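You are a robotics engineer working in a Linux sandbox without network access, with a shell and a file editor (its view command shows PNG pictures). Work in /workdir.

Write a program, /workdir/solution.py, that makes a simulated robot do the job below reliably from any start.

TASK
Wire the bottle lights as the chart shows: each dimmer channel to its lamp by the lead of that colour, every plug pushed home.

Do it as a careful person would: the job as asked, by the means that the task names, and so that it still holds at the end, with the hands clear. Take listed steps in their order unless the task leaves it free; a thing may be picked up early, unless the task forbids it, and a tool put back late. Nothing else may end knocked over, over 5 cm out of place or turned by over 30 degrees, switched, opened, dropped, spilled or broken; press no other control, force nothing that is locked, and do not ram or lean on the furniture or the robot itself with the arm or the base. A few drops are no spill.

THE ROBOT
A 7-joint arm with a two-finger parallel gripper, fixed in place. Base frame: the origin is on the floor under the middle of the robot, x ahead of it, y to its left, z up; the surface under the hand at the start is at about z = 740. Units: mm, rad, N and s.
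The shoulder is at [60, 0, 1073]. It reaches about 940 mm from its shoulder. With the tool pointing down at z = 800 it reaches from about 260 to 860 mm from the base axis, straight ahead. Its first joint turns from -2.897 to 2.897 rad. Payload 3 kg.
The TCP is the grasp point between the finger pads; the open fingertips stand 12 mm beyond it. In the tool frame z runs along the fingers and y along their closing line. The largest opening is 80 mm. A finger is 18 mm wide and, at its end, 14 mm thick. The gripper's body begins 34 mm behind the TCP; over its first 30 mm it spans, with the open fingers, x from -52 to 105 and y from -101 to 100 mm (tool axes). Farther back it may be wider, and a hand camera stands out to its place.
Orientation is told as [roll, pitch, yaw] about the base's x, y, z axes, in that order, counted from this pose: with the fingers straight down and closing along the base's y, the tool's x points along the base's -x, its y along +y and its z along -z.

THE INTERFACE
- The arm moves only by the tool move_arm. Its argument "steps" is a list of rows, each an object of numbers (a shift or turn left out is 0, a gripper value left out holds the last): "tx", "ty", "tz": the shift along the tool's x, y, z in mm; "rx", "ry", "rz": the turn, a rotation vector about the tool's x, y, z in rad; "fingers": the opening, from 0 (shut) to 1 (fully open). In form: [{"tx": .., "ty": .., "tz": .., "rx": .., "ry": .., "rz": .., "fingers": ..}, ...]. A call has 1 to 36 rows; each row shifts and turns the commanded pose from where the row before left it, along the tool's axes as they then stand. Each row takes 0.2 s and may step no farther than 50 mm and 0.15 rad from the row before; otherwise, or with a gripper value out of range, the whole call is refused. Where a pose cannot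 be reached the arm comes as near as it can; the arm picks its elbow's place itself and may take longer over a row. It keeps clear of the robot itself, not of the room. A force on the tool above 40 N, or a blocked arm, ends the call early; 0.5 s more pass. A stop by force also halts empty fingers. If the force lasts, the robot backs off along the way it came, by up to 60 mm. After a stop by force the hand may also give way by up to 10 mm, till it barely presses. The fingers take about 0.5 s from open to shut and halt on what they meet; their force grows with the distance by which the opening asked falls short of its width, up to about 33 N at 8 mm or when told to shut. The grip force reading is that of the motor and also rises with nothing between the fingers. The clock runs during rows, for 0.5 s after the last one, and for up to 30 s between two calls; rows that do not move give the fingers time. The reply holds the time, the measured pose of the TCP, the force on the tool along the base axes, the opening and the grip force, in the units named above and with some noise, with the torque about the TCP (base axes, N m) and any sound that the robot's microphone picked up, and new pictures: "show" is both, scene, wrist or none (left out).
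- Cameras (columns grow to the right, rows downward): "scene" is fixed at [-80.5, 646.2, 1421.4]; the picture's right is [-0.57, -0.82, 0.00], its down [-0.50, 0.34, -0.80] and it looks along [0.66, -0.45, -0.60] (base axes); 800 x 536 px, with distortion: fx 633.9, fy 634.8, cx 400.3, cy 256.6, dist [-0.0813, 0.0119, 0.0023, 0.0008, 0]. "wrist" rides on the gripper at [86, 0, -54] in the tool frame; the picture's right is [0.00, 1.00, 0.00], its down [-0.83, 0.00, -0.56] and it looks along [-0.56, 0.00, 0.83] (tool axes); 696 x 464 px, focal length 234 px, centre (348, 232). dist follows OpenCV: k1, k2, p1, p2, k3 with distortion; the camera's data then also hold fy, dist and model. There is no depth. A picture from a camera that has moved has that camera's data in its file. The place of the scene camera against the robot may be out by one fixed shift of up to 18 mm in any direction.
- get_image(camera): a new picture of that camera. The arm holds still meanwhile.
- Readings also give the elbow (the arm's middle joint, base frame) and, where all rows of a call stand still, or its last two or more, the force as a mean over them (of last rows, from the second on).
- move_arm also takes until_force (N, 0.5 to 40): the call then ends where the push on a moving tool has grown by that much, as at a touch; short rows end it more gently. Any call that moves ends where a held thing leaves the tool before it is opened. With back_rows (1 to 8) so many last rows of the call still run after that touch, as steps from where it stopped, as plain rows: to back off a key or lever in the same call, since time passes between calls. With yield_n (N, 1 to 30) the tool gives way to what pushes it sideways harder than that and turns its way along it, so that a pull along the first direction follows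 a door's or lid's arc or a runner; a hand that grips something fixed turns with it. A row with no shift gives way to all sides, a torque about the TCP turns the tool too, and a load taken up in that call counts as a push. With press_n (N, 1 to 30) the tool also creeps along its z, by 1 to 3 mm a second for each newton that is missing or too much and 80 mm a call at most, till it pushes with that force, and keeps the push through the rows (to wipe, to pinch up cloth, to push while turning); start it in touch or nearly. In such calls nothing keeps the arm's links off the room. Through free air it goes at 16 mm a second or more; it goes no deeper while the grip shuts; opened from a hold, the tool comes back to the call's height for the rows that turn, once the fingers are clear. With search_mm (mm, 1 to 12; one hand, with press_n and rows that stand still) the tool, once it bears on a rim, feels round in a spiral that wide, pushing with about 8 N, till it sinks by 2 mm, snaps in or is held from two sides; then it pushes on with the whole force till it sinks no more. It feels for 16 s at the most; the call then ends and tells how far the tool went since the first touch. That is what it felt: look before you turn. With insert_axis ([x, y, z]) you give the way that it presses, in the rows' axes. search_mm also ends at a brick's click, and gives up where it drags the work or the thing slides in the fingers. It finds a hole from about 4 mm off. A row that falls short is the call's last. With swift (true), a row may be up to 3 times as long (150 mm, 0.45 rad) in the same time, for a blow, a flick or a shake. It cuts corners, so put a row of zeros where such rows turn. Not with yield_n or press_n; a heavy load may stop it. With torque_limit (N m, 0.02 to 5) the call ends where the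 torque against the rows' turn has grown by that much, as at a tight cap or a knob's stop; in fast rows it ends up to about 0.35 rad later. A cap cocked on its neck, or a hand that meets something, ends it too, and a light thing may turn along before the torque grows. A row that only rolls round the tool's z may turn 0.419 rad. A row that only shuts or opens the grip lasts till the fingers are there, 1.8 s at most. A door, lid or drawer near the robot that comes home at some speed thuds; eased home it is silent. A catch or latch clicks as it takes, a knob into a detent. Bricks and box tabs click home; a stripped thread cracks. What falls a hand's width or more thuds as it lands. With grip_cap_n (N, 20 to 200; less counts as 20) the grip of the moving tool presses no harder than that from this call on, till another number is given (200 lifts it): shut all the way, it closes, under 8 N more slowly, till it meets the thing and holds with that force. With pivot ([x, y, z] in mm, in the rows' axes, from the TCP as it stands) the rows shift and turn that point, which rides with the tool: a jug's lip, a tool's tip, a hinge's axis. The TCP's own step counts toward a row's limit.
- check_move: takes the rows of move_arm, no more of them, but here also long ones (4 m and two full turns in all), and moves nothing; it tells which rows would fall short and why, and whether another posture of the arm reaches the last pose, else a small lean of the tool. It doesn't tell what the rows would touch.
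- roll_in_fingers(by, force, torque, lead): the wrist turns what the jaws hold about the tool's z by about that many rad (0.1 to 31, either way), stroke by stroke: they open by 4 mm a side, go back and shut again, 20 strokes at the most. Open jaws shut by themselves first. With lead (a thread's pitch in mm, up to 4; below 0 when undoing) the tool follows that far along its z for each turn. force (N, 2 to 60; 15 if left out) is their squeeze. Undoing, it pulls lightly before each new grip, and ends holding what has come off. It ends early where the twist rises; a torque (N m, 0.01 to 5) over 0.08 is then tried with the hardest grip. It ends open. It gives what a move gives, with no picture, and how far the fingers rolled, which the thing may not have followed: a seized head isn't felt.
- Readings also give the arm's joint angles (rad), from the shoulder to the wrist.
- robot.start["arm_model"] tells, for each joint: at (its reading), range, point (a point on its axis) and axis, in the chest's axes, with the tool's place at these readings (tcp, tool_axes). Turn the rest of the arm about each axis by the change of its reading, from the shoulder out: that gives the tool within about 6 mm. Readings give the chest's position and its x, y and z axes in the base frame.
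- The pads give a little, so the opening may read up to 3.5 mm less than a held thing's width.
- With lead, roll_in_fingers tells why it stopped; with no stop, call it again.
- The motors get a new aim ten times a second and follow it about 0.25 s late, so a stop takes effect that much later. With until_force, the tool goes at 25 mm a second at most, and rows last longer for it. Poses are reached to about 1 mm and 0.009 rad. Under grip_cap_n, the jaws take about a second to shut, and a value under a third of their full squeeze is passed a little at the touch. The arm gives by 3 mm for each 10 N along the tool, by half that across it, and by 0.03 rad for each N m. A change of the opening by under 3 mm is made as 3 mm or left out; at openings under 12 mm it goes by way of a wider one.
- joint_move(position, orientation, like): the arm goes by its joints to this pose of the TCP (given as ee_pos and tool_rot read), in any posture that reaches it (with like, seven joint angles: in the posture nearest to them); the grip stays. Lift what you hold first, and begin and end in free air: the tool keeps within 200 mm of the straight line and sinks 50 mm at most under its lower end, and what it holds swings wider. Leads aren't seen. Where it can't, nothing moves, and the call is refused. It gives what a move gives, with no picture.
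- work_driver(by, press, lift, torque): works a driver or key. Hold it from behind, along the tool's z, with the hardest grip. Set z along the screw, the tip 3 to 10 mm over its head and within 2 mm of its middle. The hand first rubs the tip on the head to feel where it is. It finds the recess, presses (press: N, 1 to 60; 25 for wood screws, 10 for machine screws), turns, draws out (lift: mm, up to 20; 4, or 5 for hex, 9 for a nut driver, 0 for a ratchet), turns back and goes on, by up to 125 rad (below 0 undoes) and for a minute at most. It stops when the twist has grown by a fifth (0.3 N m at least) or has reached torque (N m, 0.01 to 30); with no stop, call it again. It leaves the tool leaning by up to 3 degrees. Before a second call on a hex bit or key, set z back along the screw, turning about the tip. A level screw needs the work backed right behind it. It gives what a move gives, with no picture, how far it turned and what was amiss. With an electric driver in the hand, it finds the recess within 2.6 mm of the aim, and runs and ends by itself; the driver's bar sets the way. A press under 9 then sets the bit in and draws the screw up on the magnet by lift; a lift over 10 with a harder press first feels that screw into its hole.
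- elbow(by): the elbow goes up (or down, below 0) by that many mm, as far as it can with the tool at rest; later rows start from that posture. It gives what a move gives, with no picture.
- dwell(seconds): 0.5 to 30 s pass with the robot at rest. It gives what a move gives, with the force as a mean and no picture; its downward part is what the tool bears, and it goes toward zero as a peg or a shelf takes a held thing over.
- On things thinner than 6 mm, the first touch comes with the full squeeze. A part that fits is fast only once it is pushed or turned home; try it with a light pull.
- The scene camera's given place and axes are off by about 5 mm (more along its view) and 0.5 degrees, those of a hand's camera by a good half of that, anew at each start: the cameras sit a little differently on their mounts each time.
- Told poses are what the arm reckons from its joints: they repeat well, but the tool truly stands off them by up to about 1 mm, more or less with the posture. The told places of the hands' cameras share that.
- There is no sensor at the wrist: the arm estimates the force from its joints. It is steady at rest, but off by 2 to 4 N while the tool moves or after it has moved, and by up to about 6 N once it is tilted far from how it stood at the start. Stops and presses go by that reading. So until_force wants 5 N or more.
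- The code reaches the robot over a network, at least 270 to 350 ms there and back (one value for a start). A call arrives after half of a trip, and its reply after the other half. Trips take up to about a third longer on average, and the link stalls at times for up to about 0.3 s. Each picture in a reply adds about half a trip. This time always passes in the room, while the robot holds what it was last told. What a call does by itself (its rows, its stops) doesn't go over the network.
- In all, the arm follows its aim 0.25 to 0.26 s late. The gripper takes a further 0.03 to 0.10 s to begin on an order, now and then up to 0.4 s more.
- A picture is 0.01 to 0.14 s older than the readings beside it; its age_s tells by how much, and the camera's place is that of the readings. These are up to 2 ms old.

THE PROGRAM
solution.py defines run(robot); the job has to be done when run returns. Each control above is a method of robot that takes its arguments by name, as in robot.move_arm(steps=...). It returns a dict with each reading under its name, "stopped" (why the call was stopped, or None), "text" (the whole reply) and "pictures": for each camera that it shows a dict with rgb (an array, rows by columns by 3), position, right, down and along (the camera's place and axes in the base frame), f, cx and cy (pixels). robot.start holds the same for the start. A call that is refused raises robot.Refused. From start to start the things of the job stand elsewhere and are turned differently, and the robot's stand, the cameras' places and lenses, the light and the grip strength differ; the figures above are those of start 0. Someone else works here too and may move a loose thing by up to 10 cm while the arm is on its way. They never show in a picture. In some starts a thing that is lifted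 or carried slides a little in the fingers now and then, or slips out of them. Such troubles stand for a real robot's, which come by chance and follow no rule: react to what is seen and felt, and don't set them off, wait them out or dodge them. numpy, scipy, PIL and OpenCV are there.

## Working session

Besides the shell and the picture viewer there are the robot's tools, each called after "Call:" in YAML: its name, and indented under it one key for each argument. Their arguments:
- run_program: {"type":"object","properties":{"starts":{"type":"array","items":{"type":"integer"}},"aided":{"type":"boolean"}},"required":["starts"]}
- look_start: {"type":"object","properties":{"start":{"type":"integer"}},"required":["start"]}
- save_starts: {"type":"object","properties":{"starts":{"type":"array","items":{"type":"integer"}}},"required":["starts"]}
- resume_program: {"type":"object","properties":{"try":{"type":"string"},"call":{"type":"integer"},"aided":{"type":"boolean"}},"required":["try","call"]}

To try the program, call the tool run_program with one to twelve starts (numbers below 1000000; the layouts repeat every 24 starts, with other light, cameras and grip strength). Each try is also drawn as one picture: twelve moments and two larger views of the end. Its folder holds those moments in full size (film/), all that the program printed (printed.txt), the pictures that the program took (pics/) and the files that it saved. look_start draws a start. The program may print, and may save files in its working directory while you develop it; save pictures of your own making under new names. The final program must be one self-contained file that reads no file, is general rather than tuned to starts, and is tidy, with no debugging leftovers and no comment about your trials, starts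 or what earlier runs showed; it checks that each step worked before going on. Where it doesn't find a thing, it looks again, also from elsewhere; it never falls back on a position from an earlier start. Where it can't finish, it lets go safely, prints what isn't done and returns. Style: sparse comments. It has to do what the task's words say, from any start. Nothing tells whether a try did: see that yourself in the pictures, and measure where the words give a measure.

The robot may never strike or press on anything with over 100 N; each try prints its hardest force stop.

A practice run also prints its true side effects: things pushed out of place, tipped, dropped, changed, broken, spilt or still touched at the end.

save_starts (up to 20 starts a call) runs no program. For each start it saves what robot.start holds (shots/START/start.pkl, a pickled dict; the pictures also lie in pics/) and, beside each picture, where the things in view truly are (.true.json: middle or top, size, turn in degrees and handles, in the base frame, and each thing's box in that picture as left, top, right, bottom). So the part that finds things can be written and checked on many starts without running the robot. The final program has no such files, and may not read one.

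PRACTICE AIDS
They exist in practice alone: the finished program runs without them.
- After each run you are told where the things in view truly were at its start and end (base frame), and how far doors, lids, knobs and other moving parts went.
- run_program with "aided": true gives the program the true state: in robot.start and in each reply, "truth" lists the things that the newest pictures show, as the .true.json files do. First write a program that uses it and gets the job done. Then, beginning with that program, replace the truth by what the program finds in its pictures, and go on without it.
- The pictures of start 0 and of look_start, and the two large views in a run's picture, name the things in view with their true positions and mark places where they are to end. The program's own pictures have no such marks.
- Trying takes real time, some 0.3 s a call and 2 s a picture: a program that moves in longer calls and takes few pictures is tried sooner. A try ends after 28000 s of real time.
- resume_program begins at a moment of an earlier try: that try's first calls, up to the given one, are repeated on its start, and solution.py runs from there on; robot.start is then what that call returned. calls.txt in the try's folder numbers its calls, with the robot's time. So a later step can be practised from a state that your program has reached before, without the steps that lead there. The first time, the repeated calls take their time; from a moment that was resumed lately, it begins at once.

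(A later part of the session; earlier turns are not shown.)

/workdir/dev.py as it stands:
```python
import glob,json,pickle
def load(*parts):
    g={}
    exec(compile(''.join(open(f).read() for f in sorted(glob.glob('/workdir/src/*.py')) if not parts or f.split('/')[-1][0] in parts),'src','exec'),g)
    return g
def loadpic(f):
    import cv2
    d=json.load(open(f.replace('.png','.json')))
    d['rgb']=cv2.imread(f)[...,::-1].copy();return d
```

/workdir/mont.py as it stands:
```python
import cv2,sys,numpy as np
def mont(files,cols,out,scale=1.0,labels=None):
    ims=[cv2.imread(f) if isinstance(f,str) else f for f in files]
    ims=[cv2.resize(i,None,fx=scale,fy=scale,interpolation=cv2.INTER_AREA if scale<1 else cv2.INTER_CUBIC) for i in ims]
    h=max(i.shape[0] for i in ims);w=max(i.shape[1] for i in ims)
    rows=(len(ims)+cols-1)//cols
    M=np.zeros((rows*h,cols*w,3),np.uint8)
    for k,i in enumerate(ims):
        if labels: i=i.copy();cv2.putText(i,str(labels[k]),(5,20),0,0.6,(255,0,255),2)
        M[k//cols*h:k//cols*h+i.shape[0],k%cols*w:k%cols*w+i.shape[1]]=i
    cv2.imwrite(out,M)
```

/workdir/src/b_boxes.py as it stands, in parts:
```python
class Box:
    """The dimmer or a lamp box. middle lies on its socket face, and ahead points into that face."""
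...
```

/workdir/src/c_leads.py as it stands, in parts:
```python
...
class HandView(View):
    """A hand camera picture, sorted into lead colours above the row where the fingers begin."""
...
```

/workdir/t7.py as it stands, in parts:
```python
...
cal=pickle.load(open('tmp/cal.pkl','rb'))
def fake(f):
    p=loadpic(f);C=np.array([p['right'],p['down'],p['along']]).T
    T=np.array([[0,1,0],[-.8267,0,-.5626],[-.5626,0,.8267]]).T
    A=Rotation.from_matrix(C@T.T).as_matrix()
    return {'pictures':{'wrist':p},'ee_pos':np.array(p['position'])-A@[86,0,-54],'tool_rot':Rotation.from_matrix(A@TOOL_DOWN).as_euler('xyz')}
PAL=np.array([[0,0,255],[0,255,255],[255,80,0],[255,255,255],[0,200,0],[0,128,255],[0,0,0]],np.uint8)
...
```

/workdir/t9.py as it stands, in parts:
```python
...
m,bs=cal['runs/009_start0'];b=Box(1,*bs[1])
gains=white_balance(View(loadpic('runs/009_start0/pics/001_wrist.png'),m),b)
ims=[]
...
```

```bash
cd /workdir; cut -c1-330 runs/010_start0/log.txt | head -110
```

```text
18 row [674.62 276.76 776.00] 0.52 [2.97 0.34 5.25] [1.24 -1.99 -4.44]
28 survey red:[[-145 -139 747 -1 0.93] [-145 -205 747 -1 0.92]] yellow:[[-126 180 747 -25 0.90] [-99 239 748 -25 0.85]] blue:[[-58 68 747 -3 0.84] [-54 134 747 -3 0.80]] white:[[-66 -260 748 19 0.77] [-45 -322 749 16 0.72]] green:[[-54 279 747 6 0.77] [-60 344 748 7 0.77]] orange:[[-117 -29 747 14 0.90] [-102 -93 747 14 0.89]]
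28 move yellow 2 40.00 None
37 grasp yellow [-126.41 179.77] 747.86 pitch 1.87 match 0.98 1.00 cost 0.00 gap 28 [-0.00 0.25 0.00]
42 gripped 13.70 [0.48 0.01 0.24] [1.20 -1.20 -0.20]
44 hold yellow 0.96 [-0.45 0.91 9.39] shift [0.15 0.93 -1.04] pitch 4.62 1.87 gap 13.70
49 rings 11 0.41
49 box 2 [-0.04 0.17] -0.02
53 hold yellow 0.97 [-0.79 0.59 9.39] shift [0.00 0.68 0.06] pitch 1.06 -0.07 gap 13.70
55 aim 2 [0.00 0.15 0.00] 533.11 [0.22 -0.06 0.53]
64 arm [634.15 316.16 784.73] [633.20 314.50 785.60] [-5.90 -7.90 4.10] 13.70 [heard: snap]
66 snap 2 -1.6:0 -0.8:-1 0.6:-0 1.7:2 3.2:4 4.4:7 4.8:9 6.3:9 7.7:9 end 8.7:9 off -0.68 0.63 F -3.20 3.10
79 survey red:[[-145 -139 747 -1 0.93] [-145 -205 747 -1 0.92]] yellow:[[-66 248 748 29 0.77]] blue:[[-58 68 747 -4 0.80] [-54 134 747 -3 0.78]] white:[[-66 -260 748 19 0.73] [-45 -322 748 16 0.70]] green:[[-81 335 748 42 0.83] [-48 284 747 44 0.82]] orange:[[-117 -29 747 14 0.89] [-102 -93 747 14 0.86]]
79 move yellow VODKA -96.00 None
89 grasp yellow [-66.84 247.53] 748.00 pitch 1.69 match 0.96 0.97 cost 35.60 gap 21 [0.00 0.25 0.00]
94 gripped 13.70 [0.76 1.18 2.20] [0.10 -0.40 3.50]
96 hold yellow 0.95 [0.79 0.40 10.60] shift [-0.20 0.45 -0.57] pitch 1.32 1.58 gap 13.70
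101 rings 6 0.19
101 box VODKA [-0.17 0.05] -0.01
104 hold yellow 0.98 [0.61 0.52 10.92] shift [-0.04 0.58 -0.27] pitch -0.19 -0.05 gap 13.70
107 aim VODKA [0.00 0.23 -0.00] 575.05 [-0.60 -0.09 -0.17]
117 arm [494.30 558.28 785.64] [493.60 557.40 786.90] [-5.70 -8.00 3.10] 13.70 [heard: snap]
118 snap VODKA -2.5:-1 -1.4:-1 -0.3:-0 2.1:0 2.6:2 3.5:4 4.7:6 5.2:8 6.8:9 8.0:9 end 9.5:9 off -0.61 0.23 F -4.11 1.70
132 survey red:[[-144 -139 747 -1 0.94] [-145 -205 747 -1 0.93]] blue:[[-53 134 747 -3 0.80] [-58 68 747 -3 0.75]] white:[[-66 -260 748 19 0.78] [-45 -322 748 17 0.72]] green:[[-30 292 748 47 0.88] [-83 334 747 47 0.83]] orange:[[-117 -29 747 14 0.88] [-102 -93 747 14 0.86]]
132 move red 1 27.35 [-187.50 272.67]
139 grasp red [-144.71 -138.71] 747.77 pitch -0.38 match 0.98 0.99 cost 0.00 gap 28 [0.00 0.25 -0.00]
145 gripped 13.70 [0.77 0.36 1.50] [1.50 -1.10 1.80]
147 hold red 0.93 [-0.28 0.67 9.77] shift [0.15 0.84 -0.17] pitch 0.05 -0.38 gap 13.70
173 rings 10 0.29
173 box 1 [-0.34 0.07] 0.05
177 hold red 0.98 [-0.32 0.49 9.83] shift [-0.20 0.45 -0.04] pitch 1.83 -0.07 gap 13.70
179 aim 1 [0.00 0.22 0.00] 521.75 [0.43 -0.69 -0.33]
190 arm [615.84 346.59 784.56] [615.40 345.90 786.10] [-5.00 -5.50 4.30] 13.70 [heard: snap]
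191 snap 1 -2.2:-1 -1.1:-0 1.1:0 1.6:1 2.9:3 3.7:3 4.8:6 5.5:8 7.8:8 8.5:7 end 9.6:8 off -1.14 0.57 F -1.76 2.40
198 arm [437.11 428.39 935.00] [439.40 429.30 936.80] [-0.40 -0.70 1.60] 29.60 []
204 survey red:[[-174 269 748 88 0.88]] blue:[[-57 68 747 -3 0.75] [-54 134 747 -3 0.75]] white:[[-45 -323 748 15 0.74] [-66 -260 748 19 0.73]] green:[[-30 292 748 48 0.88] [-82 333 748 48 0.84]] orange:[[-117 -29 746 14 0.88] [-102 -93 747 14 0.85]]
204 move red SCHNAPPS -137.60 None
215 grasp red [-174.85 269.74] 747.45 pitch -0.48 match 0.97 0.99 cost 2.80 gap 28 [0.00 0.25 0.00]
219 arm [389.82 420.45 755.50] [389.90 420.40 757.70] [-0.20 -0.50 4.90] 29.40 [stopped in row 1: the force on the tool changed by as much as was asked; the commanded pose now lies on the row's line, as far along as the tool got]
222 gripped 13.20 [0.18 -0.05 2.70] [1.60 0.20 1.80]
224 hold red 0.94 [-1.08 0.05 10.87] shift [-0.34 0.52 0.49] pitch -1.26 -0.48 gap 13.20
231 rings 4 0.16
231 box SCHNAPPS [-0.14 -0.01] -0.03
235 hold red 0.96 [-1.23 0.53 11.39] shift [-0.03 0.60 -0.47] pitch 2.68 -0.11 gap 13.20
237 aim SCHNAPPS [-0.00 0.22 0.00] 548.21 [0.14 -0.50 -0.03]
249 arm [533.21 494.74 787.66] [529.90 492.80 787.10] [-6.90 -9.30 4.10] 13.20 [heard: snap]
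250 snap SCHNAPPS -2.4:-1 -1.0:-0 0.6:-1 2.2:2 2.9:4 3.4:6 4.7:8 5.3:9 5.8:12 8.2:11 9.2:11 end 9.7:12 off -0.60 0.27 F -3.92 2.00
263 survey blue:[[-54 134 747 -3 0.78] [-58 68 747 -3 0.77]] white:[[-66 -260 748 18 0.73] [-45 -323 748 17 0.70]] green:[[-87 330 748 44 0.83] [-30 292 748 47 0.80]] orange:[[-117 -29 747 14 0.88] [-102 -93 747 14 0.88]]
263 move orange RUM 25.00 [-165.00 -120.01]
271 grasp orange [-117.65 -29.11] 747.24 pitch 1.93 match 0.97 0.99 cost 0.00 gap 28 [0.00 0.25 0.00]
276 gripped 13.70 [0.02 0.40 -0.50] [1.60 -1.70 0.50]
278 hold orange 0.98 [-1.21 0.36 7.64] shift [0.01 0.50 0.66] pitch 1.12 1.93 gap 13.70
301 rings 6 0.25
301 box RUM [-0.26 -0.00] 0.05
305 hold orange 0.98 [-1.25 0.59 8.31] shift [-0.13 0.60 -0.64] pitch 0.75 -0.08 gap 13.70
307 aim RUM [0.00 0.22 0.00] 602.98 [0.48 0.82 0.05]
317 arm [792.64 44.56 786.00] [790.00 42.20 784.30] [-7.20 -6.70 2.70] 13.70 [heard: snap]
318 snap RUM -1.9:1 -0.3:-0 0.8:2 1.8:4 2.7:6 3.5:7 4.9:10 5.7:11 6.8:11 8.4:11 end 9.6:12 off -0.88 0.75 F -1.00 1.30
331 survey blue:[[-54 134 747 -3 0.78] [-57 68 747 -3 0.75]] white:[[-45 -322 748 16 0.69] [-66 -260 747 19 0.65]] green:[[-86 331 748 44 0.80] [-30 292 748 47 0.77]] orange:[[-151 -140 747 105 0.92]]
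331 move orange 6 -140.00 None
342 grasp orange [-151.18 -139.68] 747.21 pitch -0.19 match 0.95 0.98 cost 0.00 gap 28 [0.00 0.25 0.00]
347 gripped 13.70 [-0.24 -0.41 -1.00] [-1.20 -0.10 1.10]
349 hold orange 0.99 [-1.31 -0.12 7.62] shift [0.06 0.11 0.23] pitch -0.17 -0.19 gap 13.70
357 rings 8 0.15
357 box 6 [0.38 -0.12] -0.03
360 hold orange 0.97 [-1.64 0.63 7.26] shift [-0.12 0.66 0.43] pitch 1.81 0.06 gap 13.70
363 aim 6 [-0.00 0.22 -0.00] 540.36 [0.08 0.63 -0.72]
373 arm [707.54 192.14 783.23] [705.60 189.90 782.80] [-4.80 -7.20 2.30] 13.70 [heard: snap]
374 snap 6 -2.5:-0 -1.0:1 0.8:-0 1.8:-2 2.8:2 3.6:5 4.1:6 5.3:7 6.9:9 9.0:9 end 9.2:10 off -0.79 0.18 F -2.40 2.00
387 survey blue:[[-53 134 747 -3 0.81] [-57 68 747 -3 0.77]] white:[[-66 -260 748 16 0.72] [-45 -322 748 16 0.70]] green:[[-87 330 748 43 0.84] [-30 292 748 48 0.79]]
387 move blue SODA 15.00 [-165.00 -46.01]
396 grasp blue [-57.50 67.98] 746.52 pitch -0.77 match 0.92 0.92 cost 0.00 gap 28 [0.00 0.25 0.00]
400 arm [588.16 305.61 755.50] [588.80 305.70 778.40] [1.20 -1.00 5.70] 29.60 [stopped in row 1: the force on the tool changed by as much as was asked; the commanded pose now lies on the row's line, as far along as the tool got]
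400 SETBACK blue the fingers met something
406 arm [437.11 428.39 935.00] [435.80 430.00 932.80] [0.50 -1.90 0.80] 29.60 []
413 survey blue:[[-54 134 747 -3 0.85] [-58 68 747 -3 0.74]] white:[[-66 -261 747 16 0.72] [-45 -322 749 16 0.72]] green:[[-87 330 748 44 0.84] [-31 292 748 48 0.78]]
413 move green GIN 38.24 [-180.00 -221.51]
423 grasp green [-86.64 330.82] 746.77 pitch -0.66 match 0.96 0.98 cost 0.80 gap 28 [0.00 0.25 0.00]
429 gripped 13.70 [0.62 0.29 2.30] [3.20 0.90 6.50]
431 hold green 0.99 [-0.08 0.34 10.72] shift [-0.25 0.37 0.68] pitch -2.46 -0.89 gap 13.70
458 rings 4 0.14
458 box GIN [0.22 -0.10] -0.01
462 hold green 0.98 [0.38 0.50 10.87] shift [-0.59 0.23 -0.28] pitch 5.53 0.06 gap 13.70
464 aim GIN [-0.00 0.20 -0.00] 643.55 [-0.02 -0.66 -0.33]
474 arm [828.54 -19.09 787.96] [828.50 -21.20 787.40] [-7.20 -2.20 4.40] 13.70 [heard: snap]
476 snap GIN -2.3:-0 -0.9:-1 0.2:-0 1.1:1 3.3:2 3.8:2 4.6:6 5.2:7 6.8:7 8.6:7 end 8.8:8 off -0.89 0.67 F 2.56 2.40
489 survey blue:[[-54 134 747 -3 0.87] [-58 68 747 -3 0.79]] white:[[-45 -323 748 15 0.72] [-66 -261 747 16 0.72]] green:[[-180 -230 747 116 0.80]]
489 move green 5 -130.00 None
500 grasp green [-180.21 -230.53] 747.38 pitch -3.09 match 0.95 0.98 cost 0.00 gap 28 [0.00 0.25 0.00]
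506 gripped 13.70 [1.90 -1.72 -1.40] [0.90 -0.50 1.10]
508 hold green 0.98 [-3.60 -0.23 7.79] shift [0.23 0.12 0.05] pitch -1.93 -3.09 gap 13.70
516 rings 6 0.34
516 box 5 [-0.50 -0.18] -0.17
519 hold green 0.97 [-3.46 0.72 7.72] shift [-0.49 0.54 0.03] pitch 4.41 0.25 gap 13.70
522 aim 5 [0.00 0.21 0.00] 532.43 [0.27 0.35 1.07]
532 arm [685.68 222.55 784.06] [685.30 219.90 783.70] [-7.40 -8.20 2.60] 13.70 [heard: snap]
533 snap 5 -2.6:-0 -0.9:0 0.8:4 1.6:5 2.1:7 3.2:8 3.9:10 4.5:12 6.7:12 8.6:11 end 8.8:13 off -0.57 0.87 F -2.49 1.70
547 survey blue:[[-54 134 747 -4 0.90] [-58 68 747 -3 0.76]] white:[[-45 -322 748 16 0.71] [-67 -260 747 18 0.68]]
547 move blue SODA 40.00 [-165.00 -46.12]
555 grasp blue [-53.77 133.92] 747.12 pitch 0.09 match 0.97 0.99 cost 0.00 gap 28 [-0.00 0.25 0.00]
560 gripped 13.70 [1.95 -0.38 -0.50] [1.80 -0.30 0.60]
562 hold blue 0.97 [0.13 0.66 7.53] shift [-0.00 0.74 0.56] pitch -0.09 0.09 gap 13.70
581 arm [586.02 80.09 870.00] [589.50 79.70 870.00] [1.00 -0.40 0.80] 13.70 []
586 rings 2 0.18
586 box SODA [-0.39 0.25] -0.01
589 hold blue 0.99 [0.01 0.56 7.69] shift [-0.14 0.56 -0.13] pitch 1.77 0.13 gap 13.70
592 aim SODA [-0.00 0.22 0.00] 571.35 [0.67 0.45 0.80]
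602 arm [756.86 108.90 784.01] [754.30 107.00 784.00] [-9.80 -7.00 4.10] 13.70 [heard: snap]
603 snap SODA -1.6:1 -0.4:1 1.1:1 2.1:3 2.8:5 3.9:6 4.8:9 5.6:12 7.3:12 8.7:14 end 9.4:13 off -1.24 0.60 F 1.74 2.80
616 survey blue:[[-136 -69 747 85 0.85]] white:[[-67 -260 748 18 0.71] [-45 -322 748 17 0.70]]
```

View /workdir/runs/010_start0/film.png

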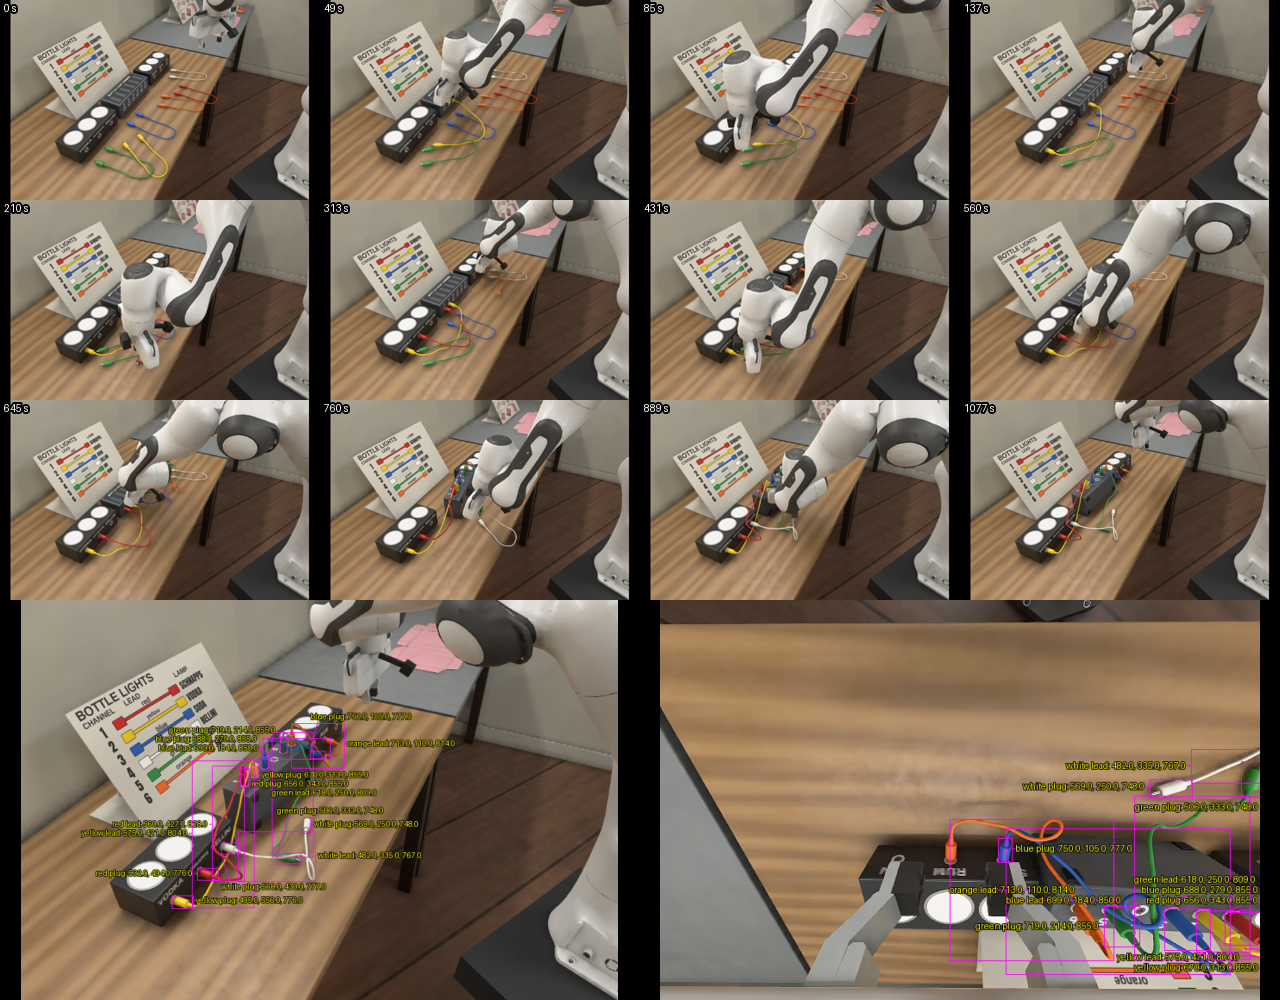

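```bash
cd /workdir; cut -c1-300 runs/010_start0/log.txt | sed -n 111,140p; ls runs/010_start0/pics/*scene.png; python - <<'E'
from mont import *
import glob
f=sorted(glob.glob('runs/010_start0/pics/*scene.png'))
mont([cv2.imread(x)[:,100:700] for x in f[-6:]],3,'tmp/m.png',0.9,[x[-13:-10] for x in f[-6:]])
E
```

```text
616 move blue 3 -122.00 None
626 grasp blue [-136.38 -68.17] 746.81 pitch -1.50 match 0.98 0.99 cost 0.00 gap 28 [-0.00 0.25 0.00]
631 gripped 13.70 [-0.02 0.97 1.10] [1.10 -0.20 1.10]
633 hold blue 0.99 [-0.09 -0.07 9.24] shift [-0.07 0.31 0.88] pitch -1.48 -1.50 gap 13.70
640 rings 2 0.19
640 box 3 [-0.07 -0.08] -0.17
643 hold blue 0.97 [0.06 0.66 9.57] shift [-0.38 0.55 -0.36] pitch 3.94 0.24 gap 13.70
646 aim 3 [0.00 0.22 -0.00] 524.07 [0.08 -0.61 0.24]
656 arm [654.56 283.78 784.11] [652.20 283.80 785.70] [-7.30 -4.90 2.90] 13.70 [heard: snap]
657 snap 3 -3.0:0 -1.4:1 0.0:-0 2.0:2 2.3:3 3.6:4 4.4:7 5.2:10 6.7:10 8.7:10 end 9.2:10 off -0.57 0.24 F -0.91 0.90
671 survey white:[[-45 -322 748 16 0.71] [-68 -261 747 18 0.63]]
671 move white BELLINI 42.00 [-165.00 46.09]
678 grasp white [-66.54 -259.74] 747.99 pitch -1.40 match 0.93 0.96 cost 1.20 gap 28 [-0.00 0.25 0.00]
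682 arm [744.74 16.26 755.69] [746.20 17.80 766.00] [1.10 -0.80 4.30] 27.70 [stopped in row 1: the force on the tool changed by as much as was asked; the commanded pose now lies on the row's line, as far along as the tool got]
682 SETBACK white the fingers met something
694 survey white:[[-66 -260 747 17 0.73] [-45 -323 748 17 0.71]]
694 move white BELLINI 69.20 [-165.00 46.09]
704 grasp white [-66.50 -259.65] 748.10 pitch -1.91 match 0.96 0.95 cost 9.80 gap 21 [0.00 0.25 0.00]
708 arm [744.72 16.37 755.80] [744.20 15.30 767.10] [1.70 -0.50 4.60] 20.80 [stopped in row 1: the force on the tool changed by as much as was asked; the commanded pose now lies on the row's line, as far along as the tool got]
708 SETBACK white the fingers met something
720 arm [437.11 428.39 935.00] [439.30 429.90 937.00] [1.20 -1.30 1.00] 29.60 []
720 survey white:[[-66 -260 747 17 0.73] [-45 -323 748 16 0.70]]
720 move white BELLINI 99.80 [-165.00 46.09]
731 grasp white [-45.64 -322.49] 748.17 pitch -0.44 match 0.92 0.86 cost 12.40 gap 30.10 [-0.15 0.33 0.00]
736 gripped 13.70 [-0.80 -0.01 -0.97] [0.30 0.30 2.00]
738 arm [790.80 -29.89 785.87] [790.10 -29.10 779.60] [5.10 0.70 -8.90] 13.70 []
738 hold white 0.55 [-4.54 -0.75 9.96] shift [0.39 -0.63 -1.22] pitch -12.22 -0.84 gap 13.70
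745 arm [766.50 -42.71 1165.00] [763.60 -37.90 1162.70] [-2.60 10.10 -13.50] 13.90 [heard: pop]
751 arm [590.95 281.72 1165.00] [591.20 275.50 1174.00] [2.10 -0.50 -1.30] 13.90 []
764 arm [559.10 397.29 827.87] [558.90 397.40 829.40] [0.20 0.40 4.90] 13.90 []
runs/010_start0/pics/000_scene.png
runs/010_start0/pics/106_scene.png
runs/010_start0/pics/108_scene.png
runs/010_start0/pics/184_scene.png
runs/010_start0/pics/186_scene.png
runs/010_start0/pics/269_scene.png
runs/010_start0/pics/271_scene.png
runs/010_start0/pics/340_scene.png
runs/010_start0/pics/342_scene.png
runs/010_start0/pics/433_scene.png
runs/010_start0/pics/435_scene.png
```

View /workdir/tmp/m.png

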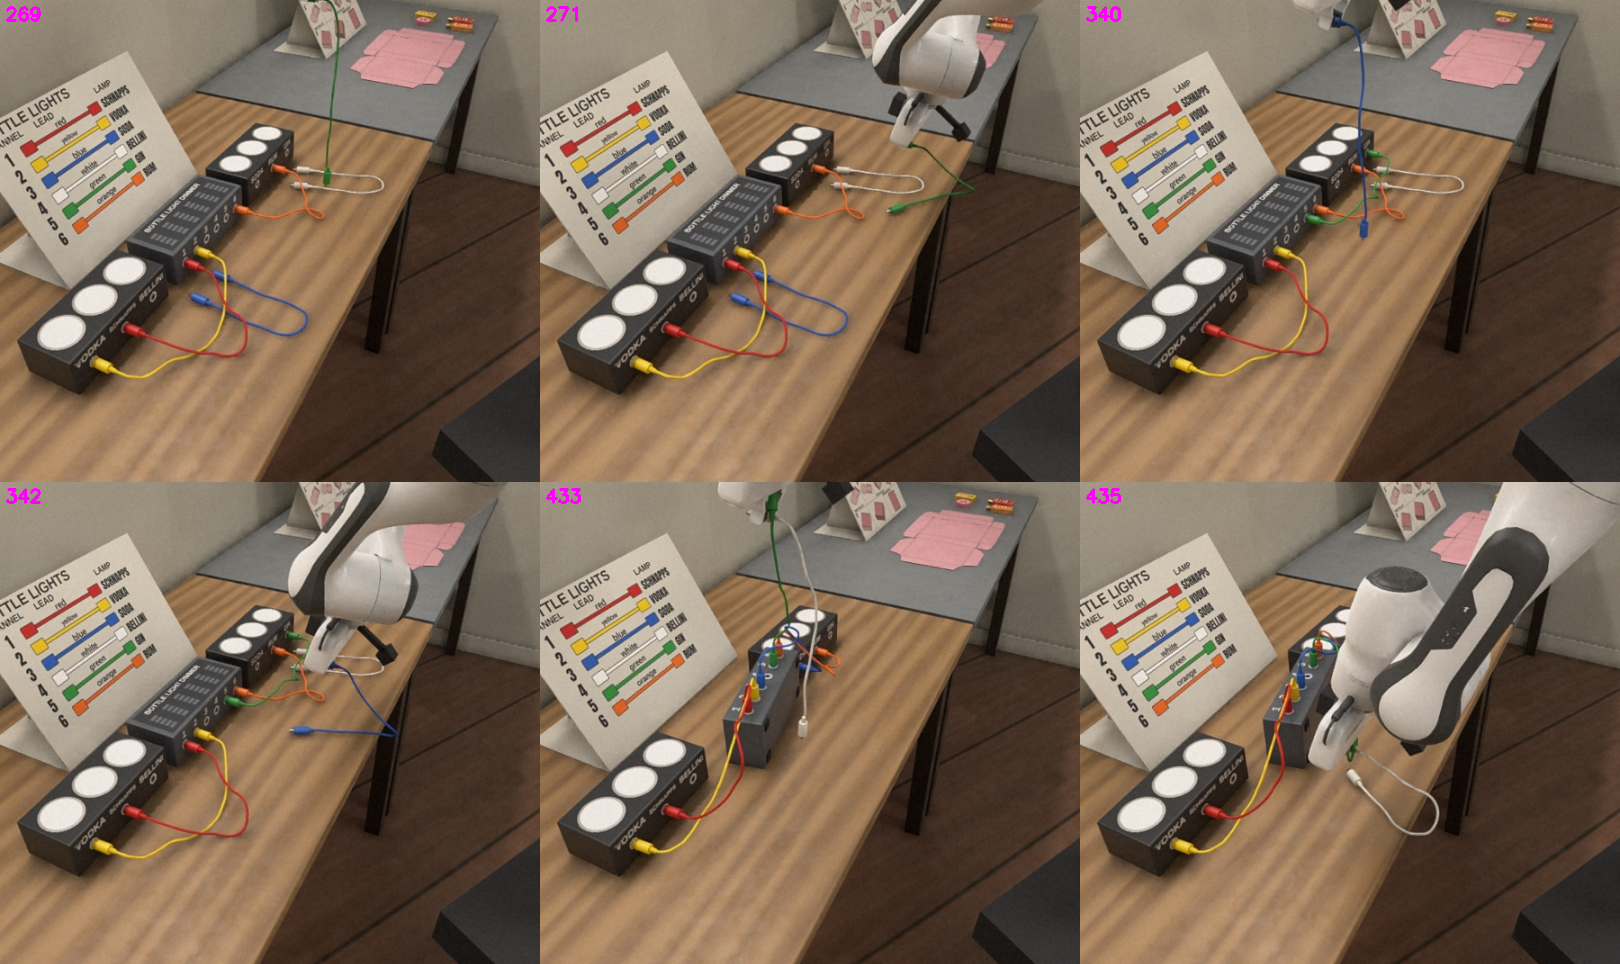

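```bash
cd /workdir; cat > show.py <<'E'
import sys,glob,json
from mont import *
# show.py rundir t0 t1 [cols] [scale] [kind]
d=sys.argv[1];t0,t1=float(sys.argv[2]),float(sys.argv[3])
cols=int(sys.argv[4]) if len(sys.argv)>4 else 3;sc=float(sys.argv[5]) if len(sys.argv)>5 else 0.75
kind=sys.argv[6] if len(sys.argv)>6 else ''
F=[];L=[]
for f in sorted(glob.glob(d+'/pics/*'+kind+'.png'),key=lambda f:int(f.split('/')[-1].split('_')[0])):
    j=json.load(open(f[:-3]+'json'));t=j.get('time_s')
    if t is not None and t0<=t<=t1: F.append(f);L.append('%s %.0fs'%(f.split('/')[-1][:4],t))
print(L);mont([cv2.imread(f)[:400] if 'wrist' in f else cv2.imread(f)[100:500,50:746] for f in F],cols,'tmp/m.png',sc,L)
E
cat runs/010_start0/pics/433_scene.json; python show.py runs/010_start0 722 739 2 1
```

```text
{"position": [-80.5, 646.2, 1421.4], "right": [-0.5655, -0.8248, 0.0], "down": [-0.4968, 0.3406, -0.7983], "along": [0.6584, -0.4514, -0.6023], "f": 633.9, "cx": 400.3, "cy": 256.6, "fy": 634.8, "dist": [-0.0813, 0.0119, 0.0023, 0.0008, 0], "model": "radial", "age_s": 0.04}[]Traceback (most recent call last):
  File "/workdir/show.py", line 11, in <module>
    print(L);mont([cv2.imread(f)[:400] if 'wrist' in f else cv2.imread(f)[100:500,50:746] for f in F],cols,'tmp/m.png',sc,L)
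             ~~~~^^^^^^^^^^^^^^^^^^^^^^^^^^^^^^^^^^^^^^^^^^^^^^^^^^^^^^^^^^^^^^^^^^^^^^^^^^^^^^^^^^^^^^^^^^^^^^^^^^^^^^^^^^^
  File "/workdir/mont.py", line 5, in mont
    h=max(i.shape[0] for i in ims);w=max(i.shape[1] for i in ims)
ValueError: max() iterable argument is empty
```

```bash
cd /workdir; ls runs/010_start0/pics/*wrist.png | sed 's/.*\///; s/_wrist.png//' | tr '\n' ' ' | cut -c300-800; python - <<'E'
from mont import *
import glob
f=[x for x in sorted(glob.glob('runs/010_start0/pics/*wrist.png')) if int(x[-13:-10])<433]
mont([cv2.imread(x)[:400] for x in f[-4:]+f[-11:-9:1][:1]+f[-9:-8]],2,'tmp/m.png',1,[x[-13:-10] for x in f[-4:]+f[-11:-10]+f[-9:-8]])
E
```

```text
 243 244 245 247 248 249 254 255 257 258 259 260 261 265 272 273 275 293 294 295 296 297 298 299 304 305 306 308 326 327 328 329 330 331 332 337 343 344 346 363 364 366 367 368 369 370 374 375 376 378 396 397 398 399 400 401 402 408 409 410 411 412 413 414 419 420 421 423 424 425 426 430 436 437 439 444 445 446 447 448 449 450 454 456 457 462 463 464 465 466 467 468 472 473 475 477 494 495 496 497 498 499 500 506 507 508 509 510 511 512 517 518 519 520 521 522 523 529 530 531 532 533 534 535 540 
```

View /workdir/tmp/m.png

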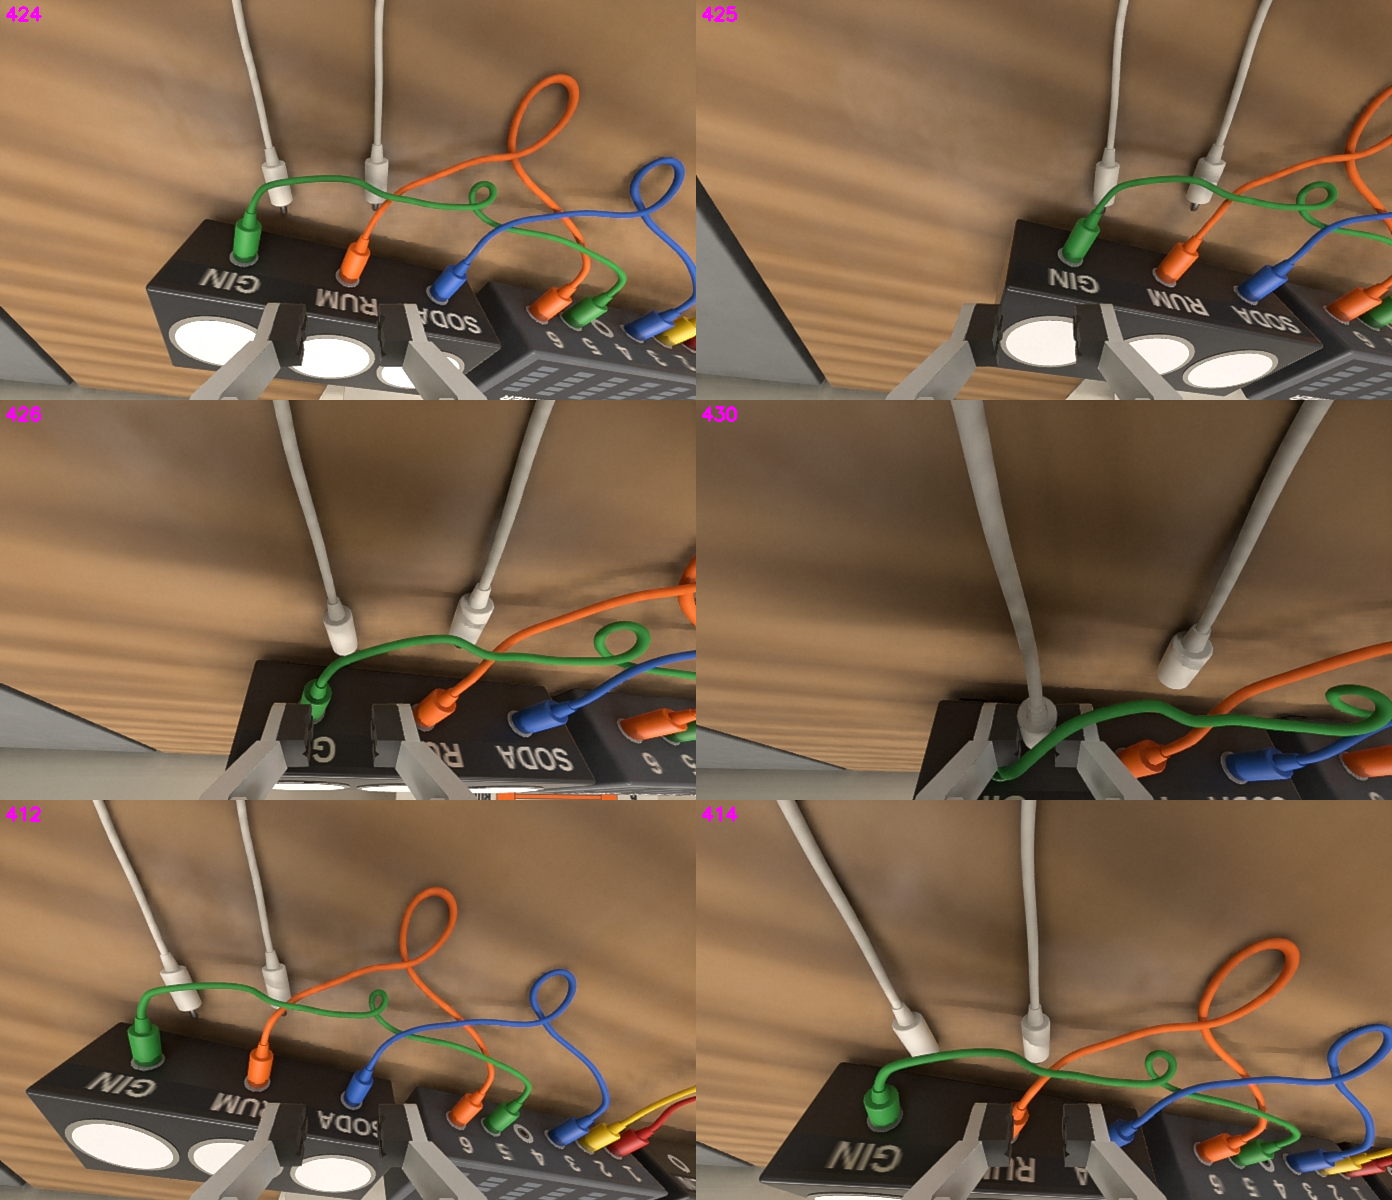

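```bash
cd /workdir; ls runs/010_start0/pics/*wrist.png | sed 's/.*\///; s/_wrist.png//' | tr '\n' ' ' | cut -c1-300; python - <<'E'
from mont import *
import glob
p='runs/010_start0/pics/%03d_%s.png'
W=[int(x[-13:-10]) for x in sorted(glob.glob('runs/010_start0/pics/*wrist.png'))]
ims=[];L=[]
for s,k in ((108,2),(186,1),(271,1),(342,1)):
    after=[w for w in W if w>s]
    ims.append(cv2.imread(p%(s,'scene'))[60:460,100:796]);L.append(s)
    w=after[3+ (2 if s==108 else 1 if s in(186,342) else 0)];ims.append(cv2.imread(p%(w,'wrist'))[:400]);L.append(w)
mont(ims,2,'tmp/m.png',0.95,L)
E
```

```text
000 001 002 003 005 006 008 009 011 012 014 015 016 018 019 024 026 027 030 049 051 052 053 055 057 058 063 065 066 069 089 090 091 093 094 095 097 102 109 110 112 131 133 134 135 136 138 139 145 146 147 149 169 170 171 172 174 175 176 180 187 188 190 208 209 210 211 213 214 215 219 221 222 224 242 
```

View /workdir/tmp/m.png

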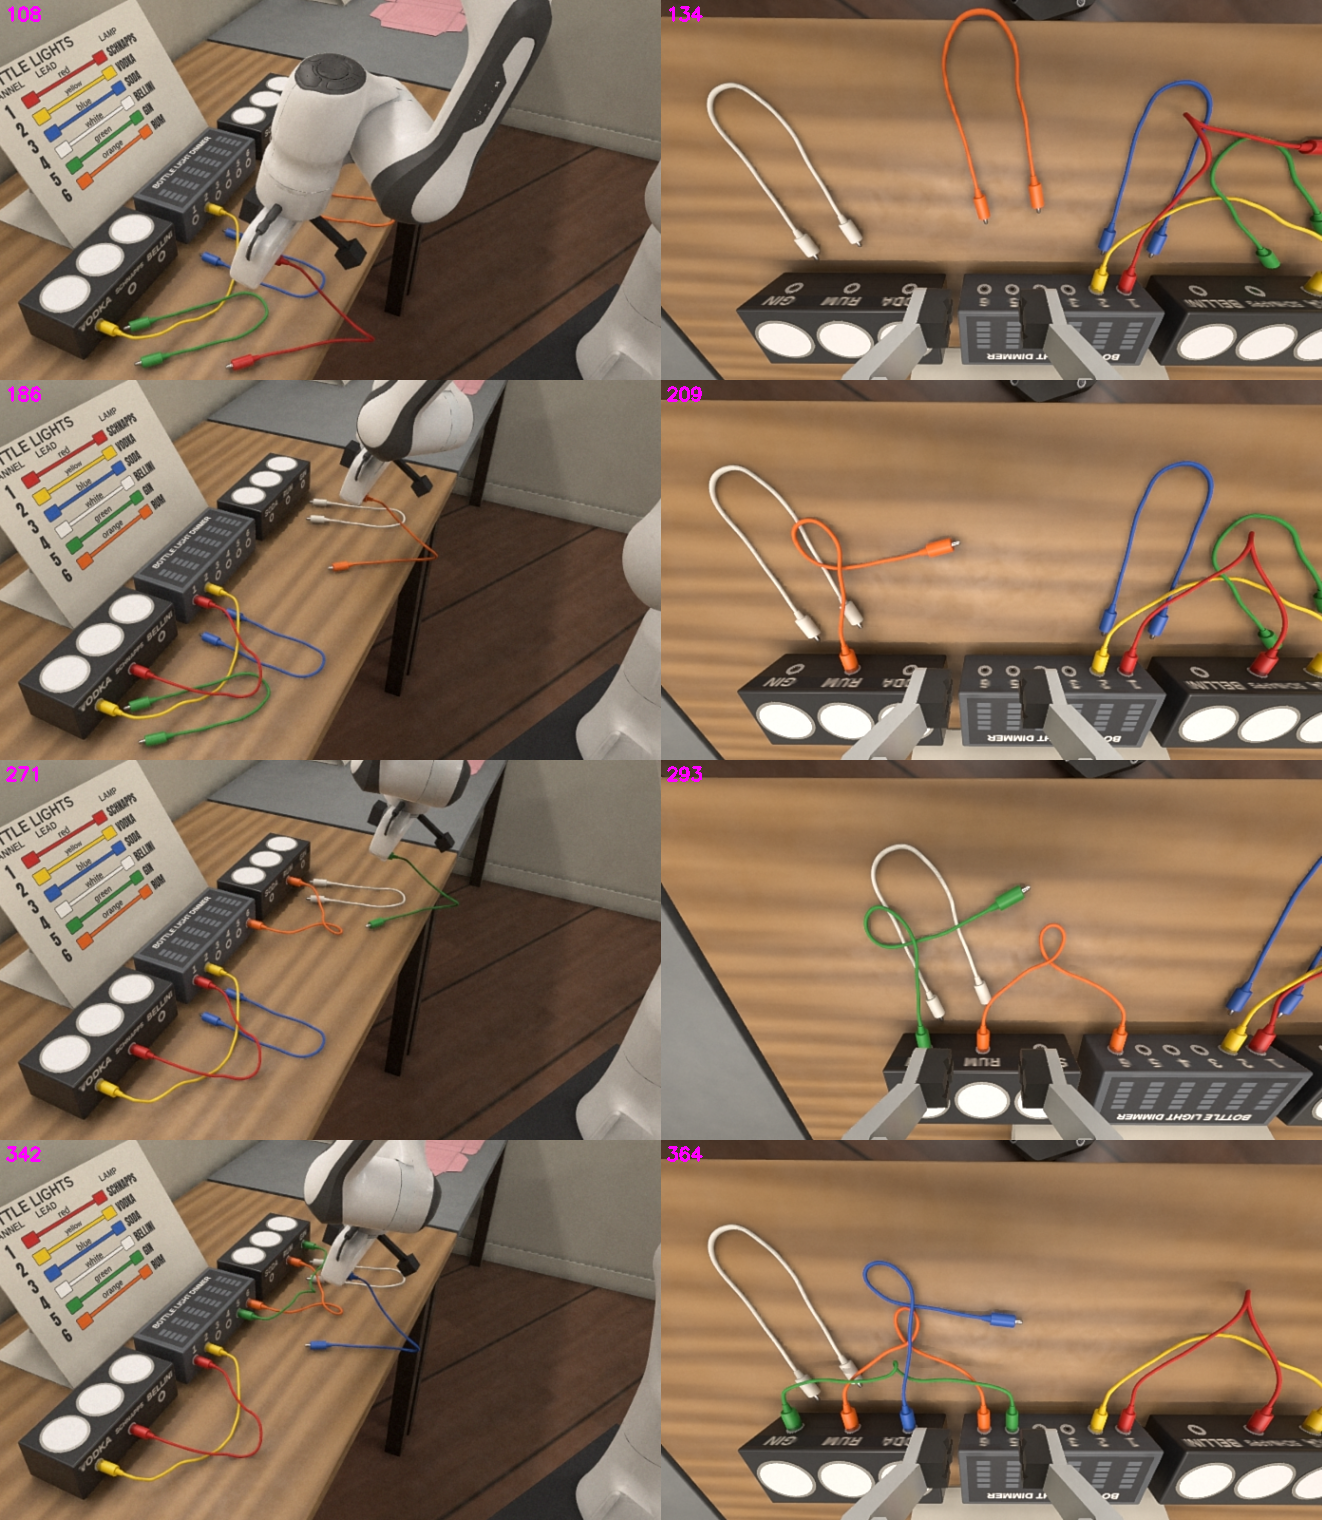

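```bash
cd /workdir; cat > t10.py <<'E'
from t7 import *
d='runs/010_start0'
m,gains,bs=pickle.load(open(d+'/cal.pkl','rb'));boxes=[Box(i,*b) for i,b in enumerate(bs)]
ims=[]
for k,box in ((12,(slice(180,290),slice(100,260))),(11,(slice(180,290),slice(250,410))),(424,(slice(130,240),slice(240,400))),(426,(slice(180,290),slice(300,460))),(430,(slice(270,380),slice(260,420))),(439,(slice(270,380),slice(260,420)))):
    v=HandView(fake(d+'/pics/%03d_wrist.png'%k),m,gains,True)
    ims+=[v.rgb[box][...,::-1].copy(),PAL[v.labels[box]]]
mont(ims,4,'tmp/m.png',2.5)
E
python t10.py
```

```text
(no output)
```

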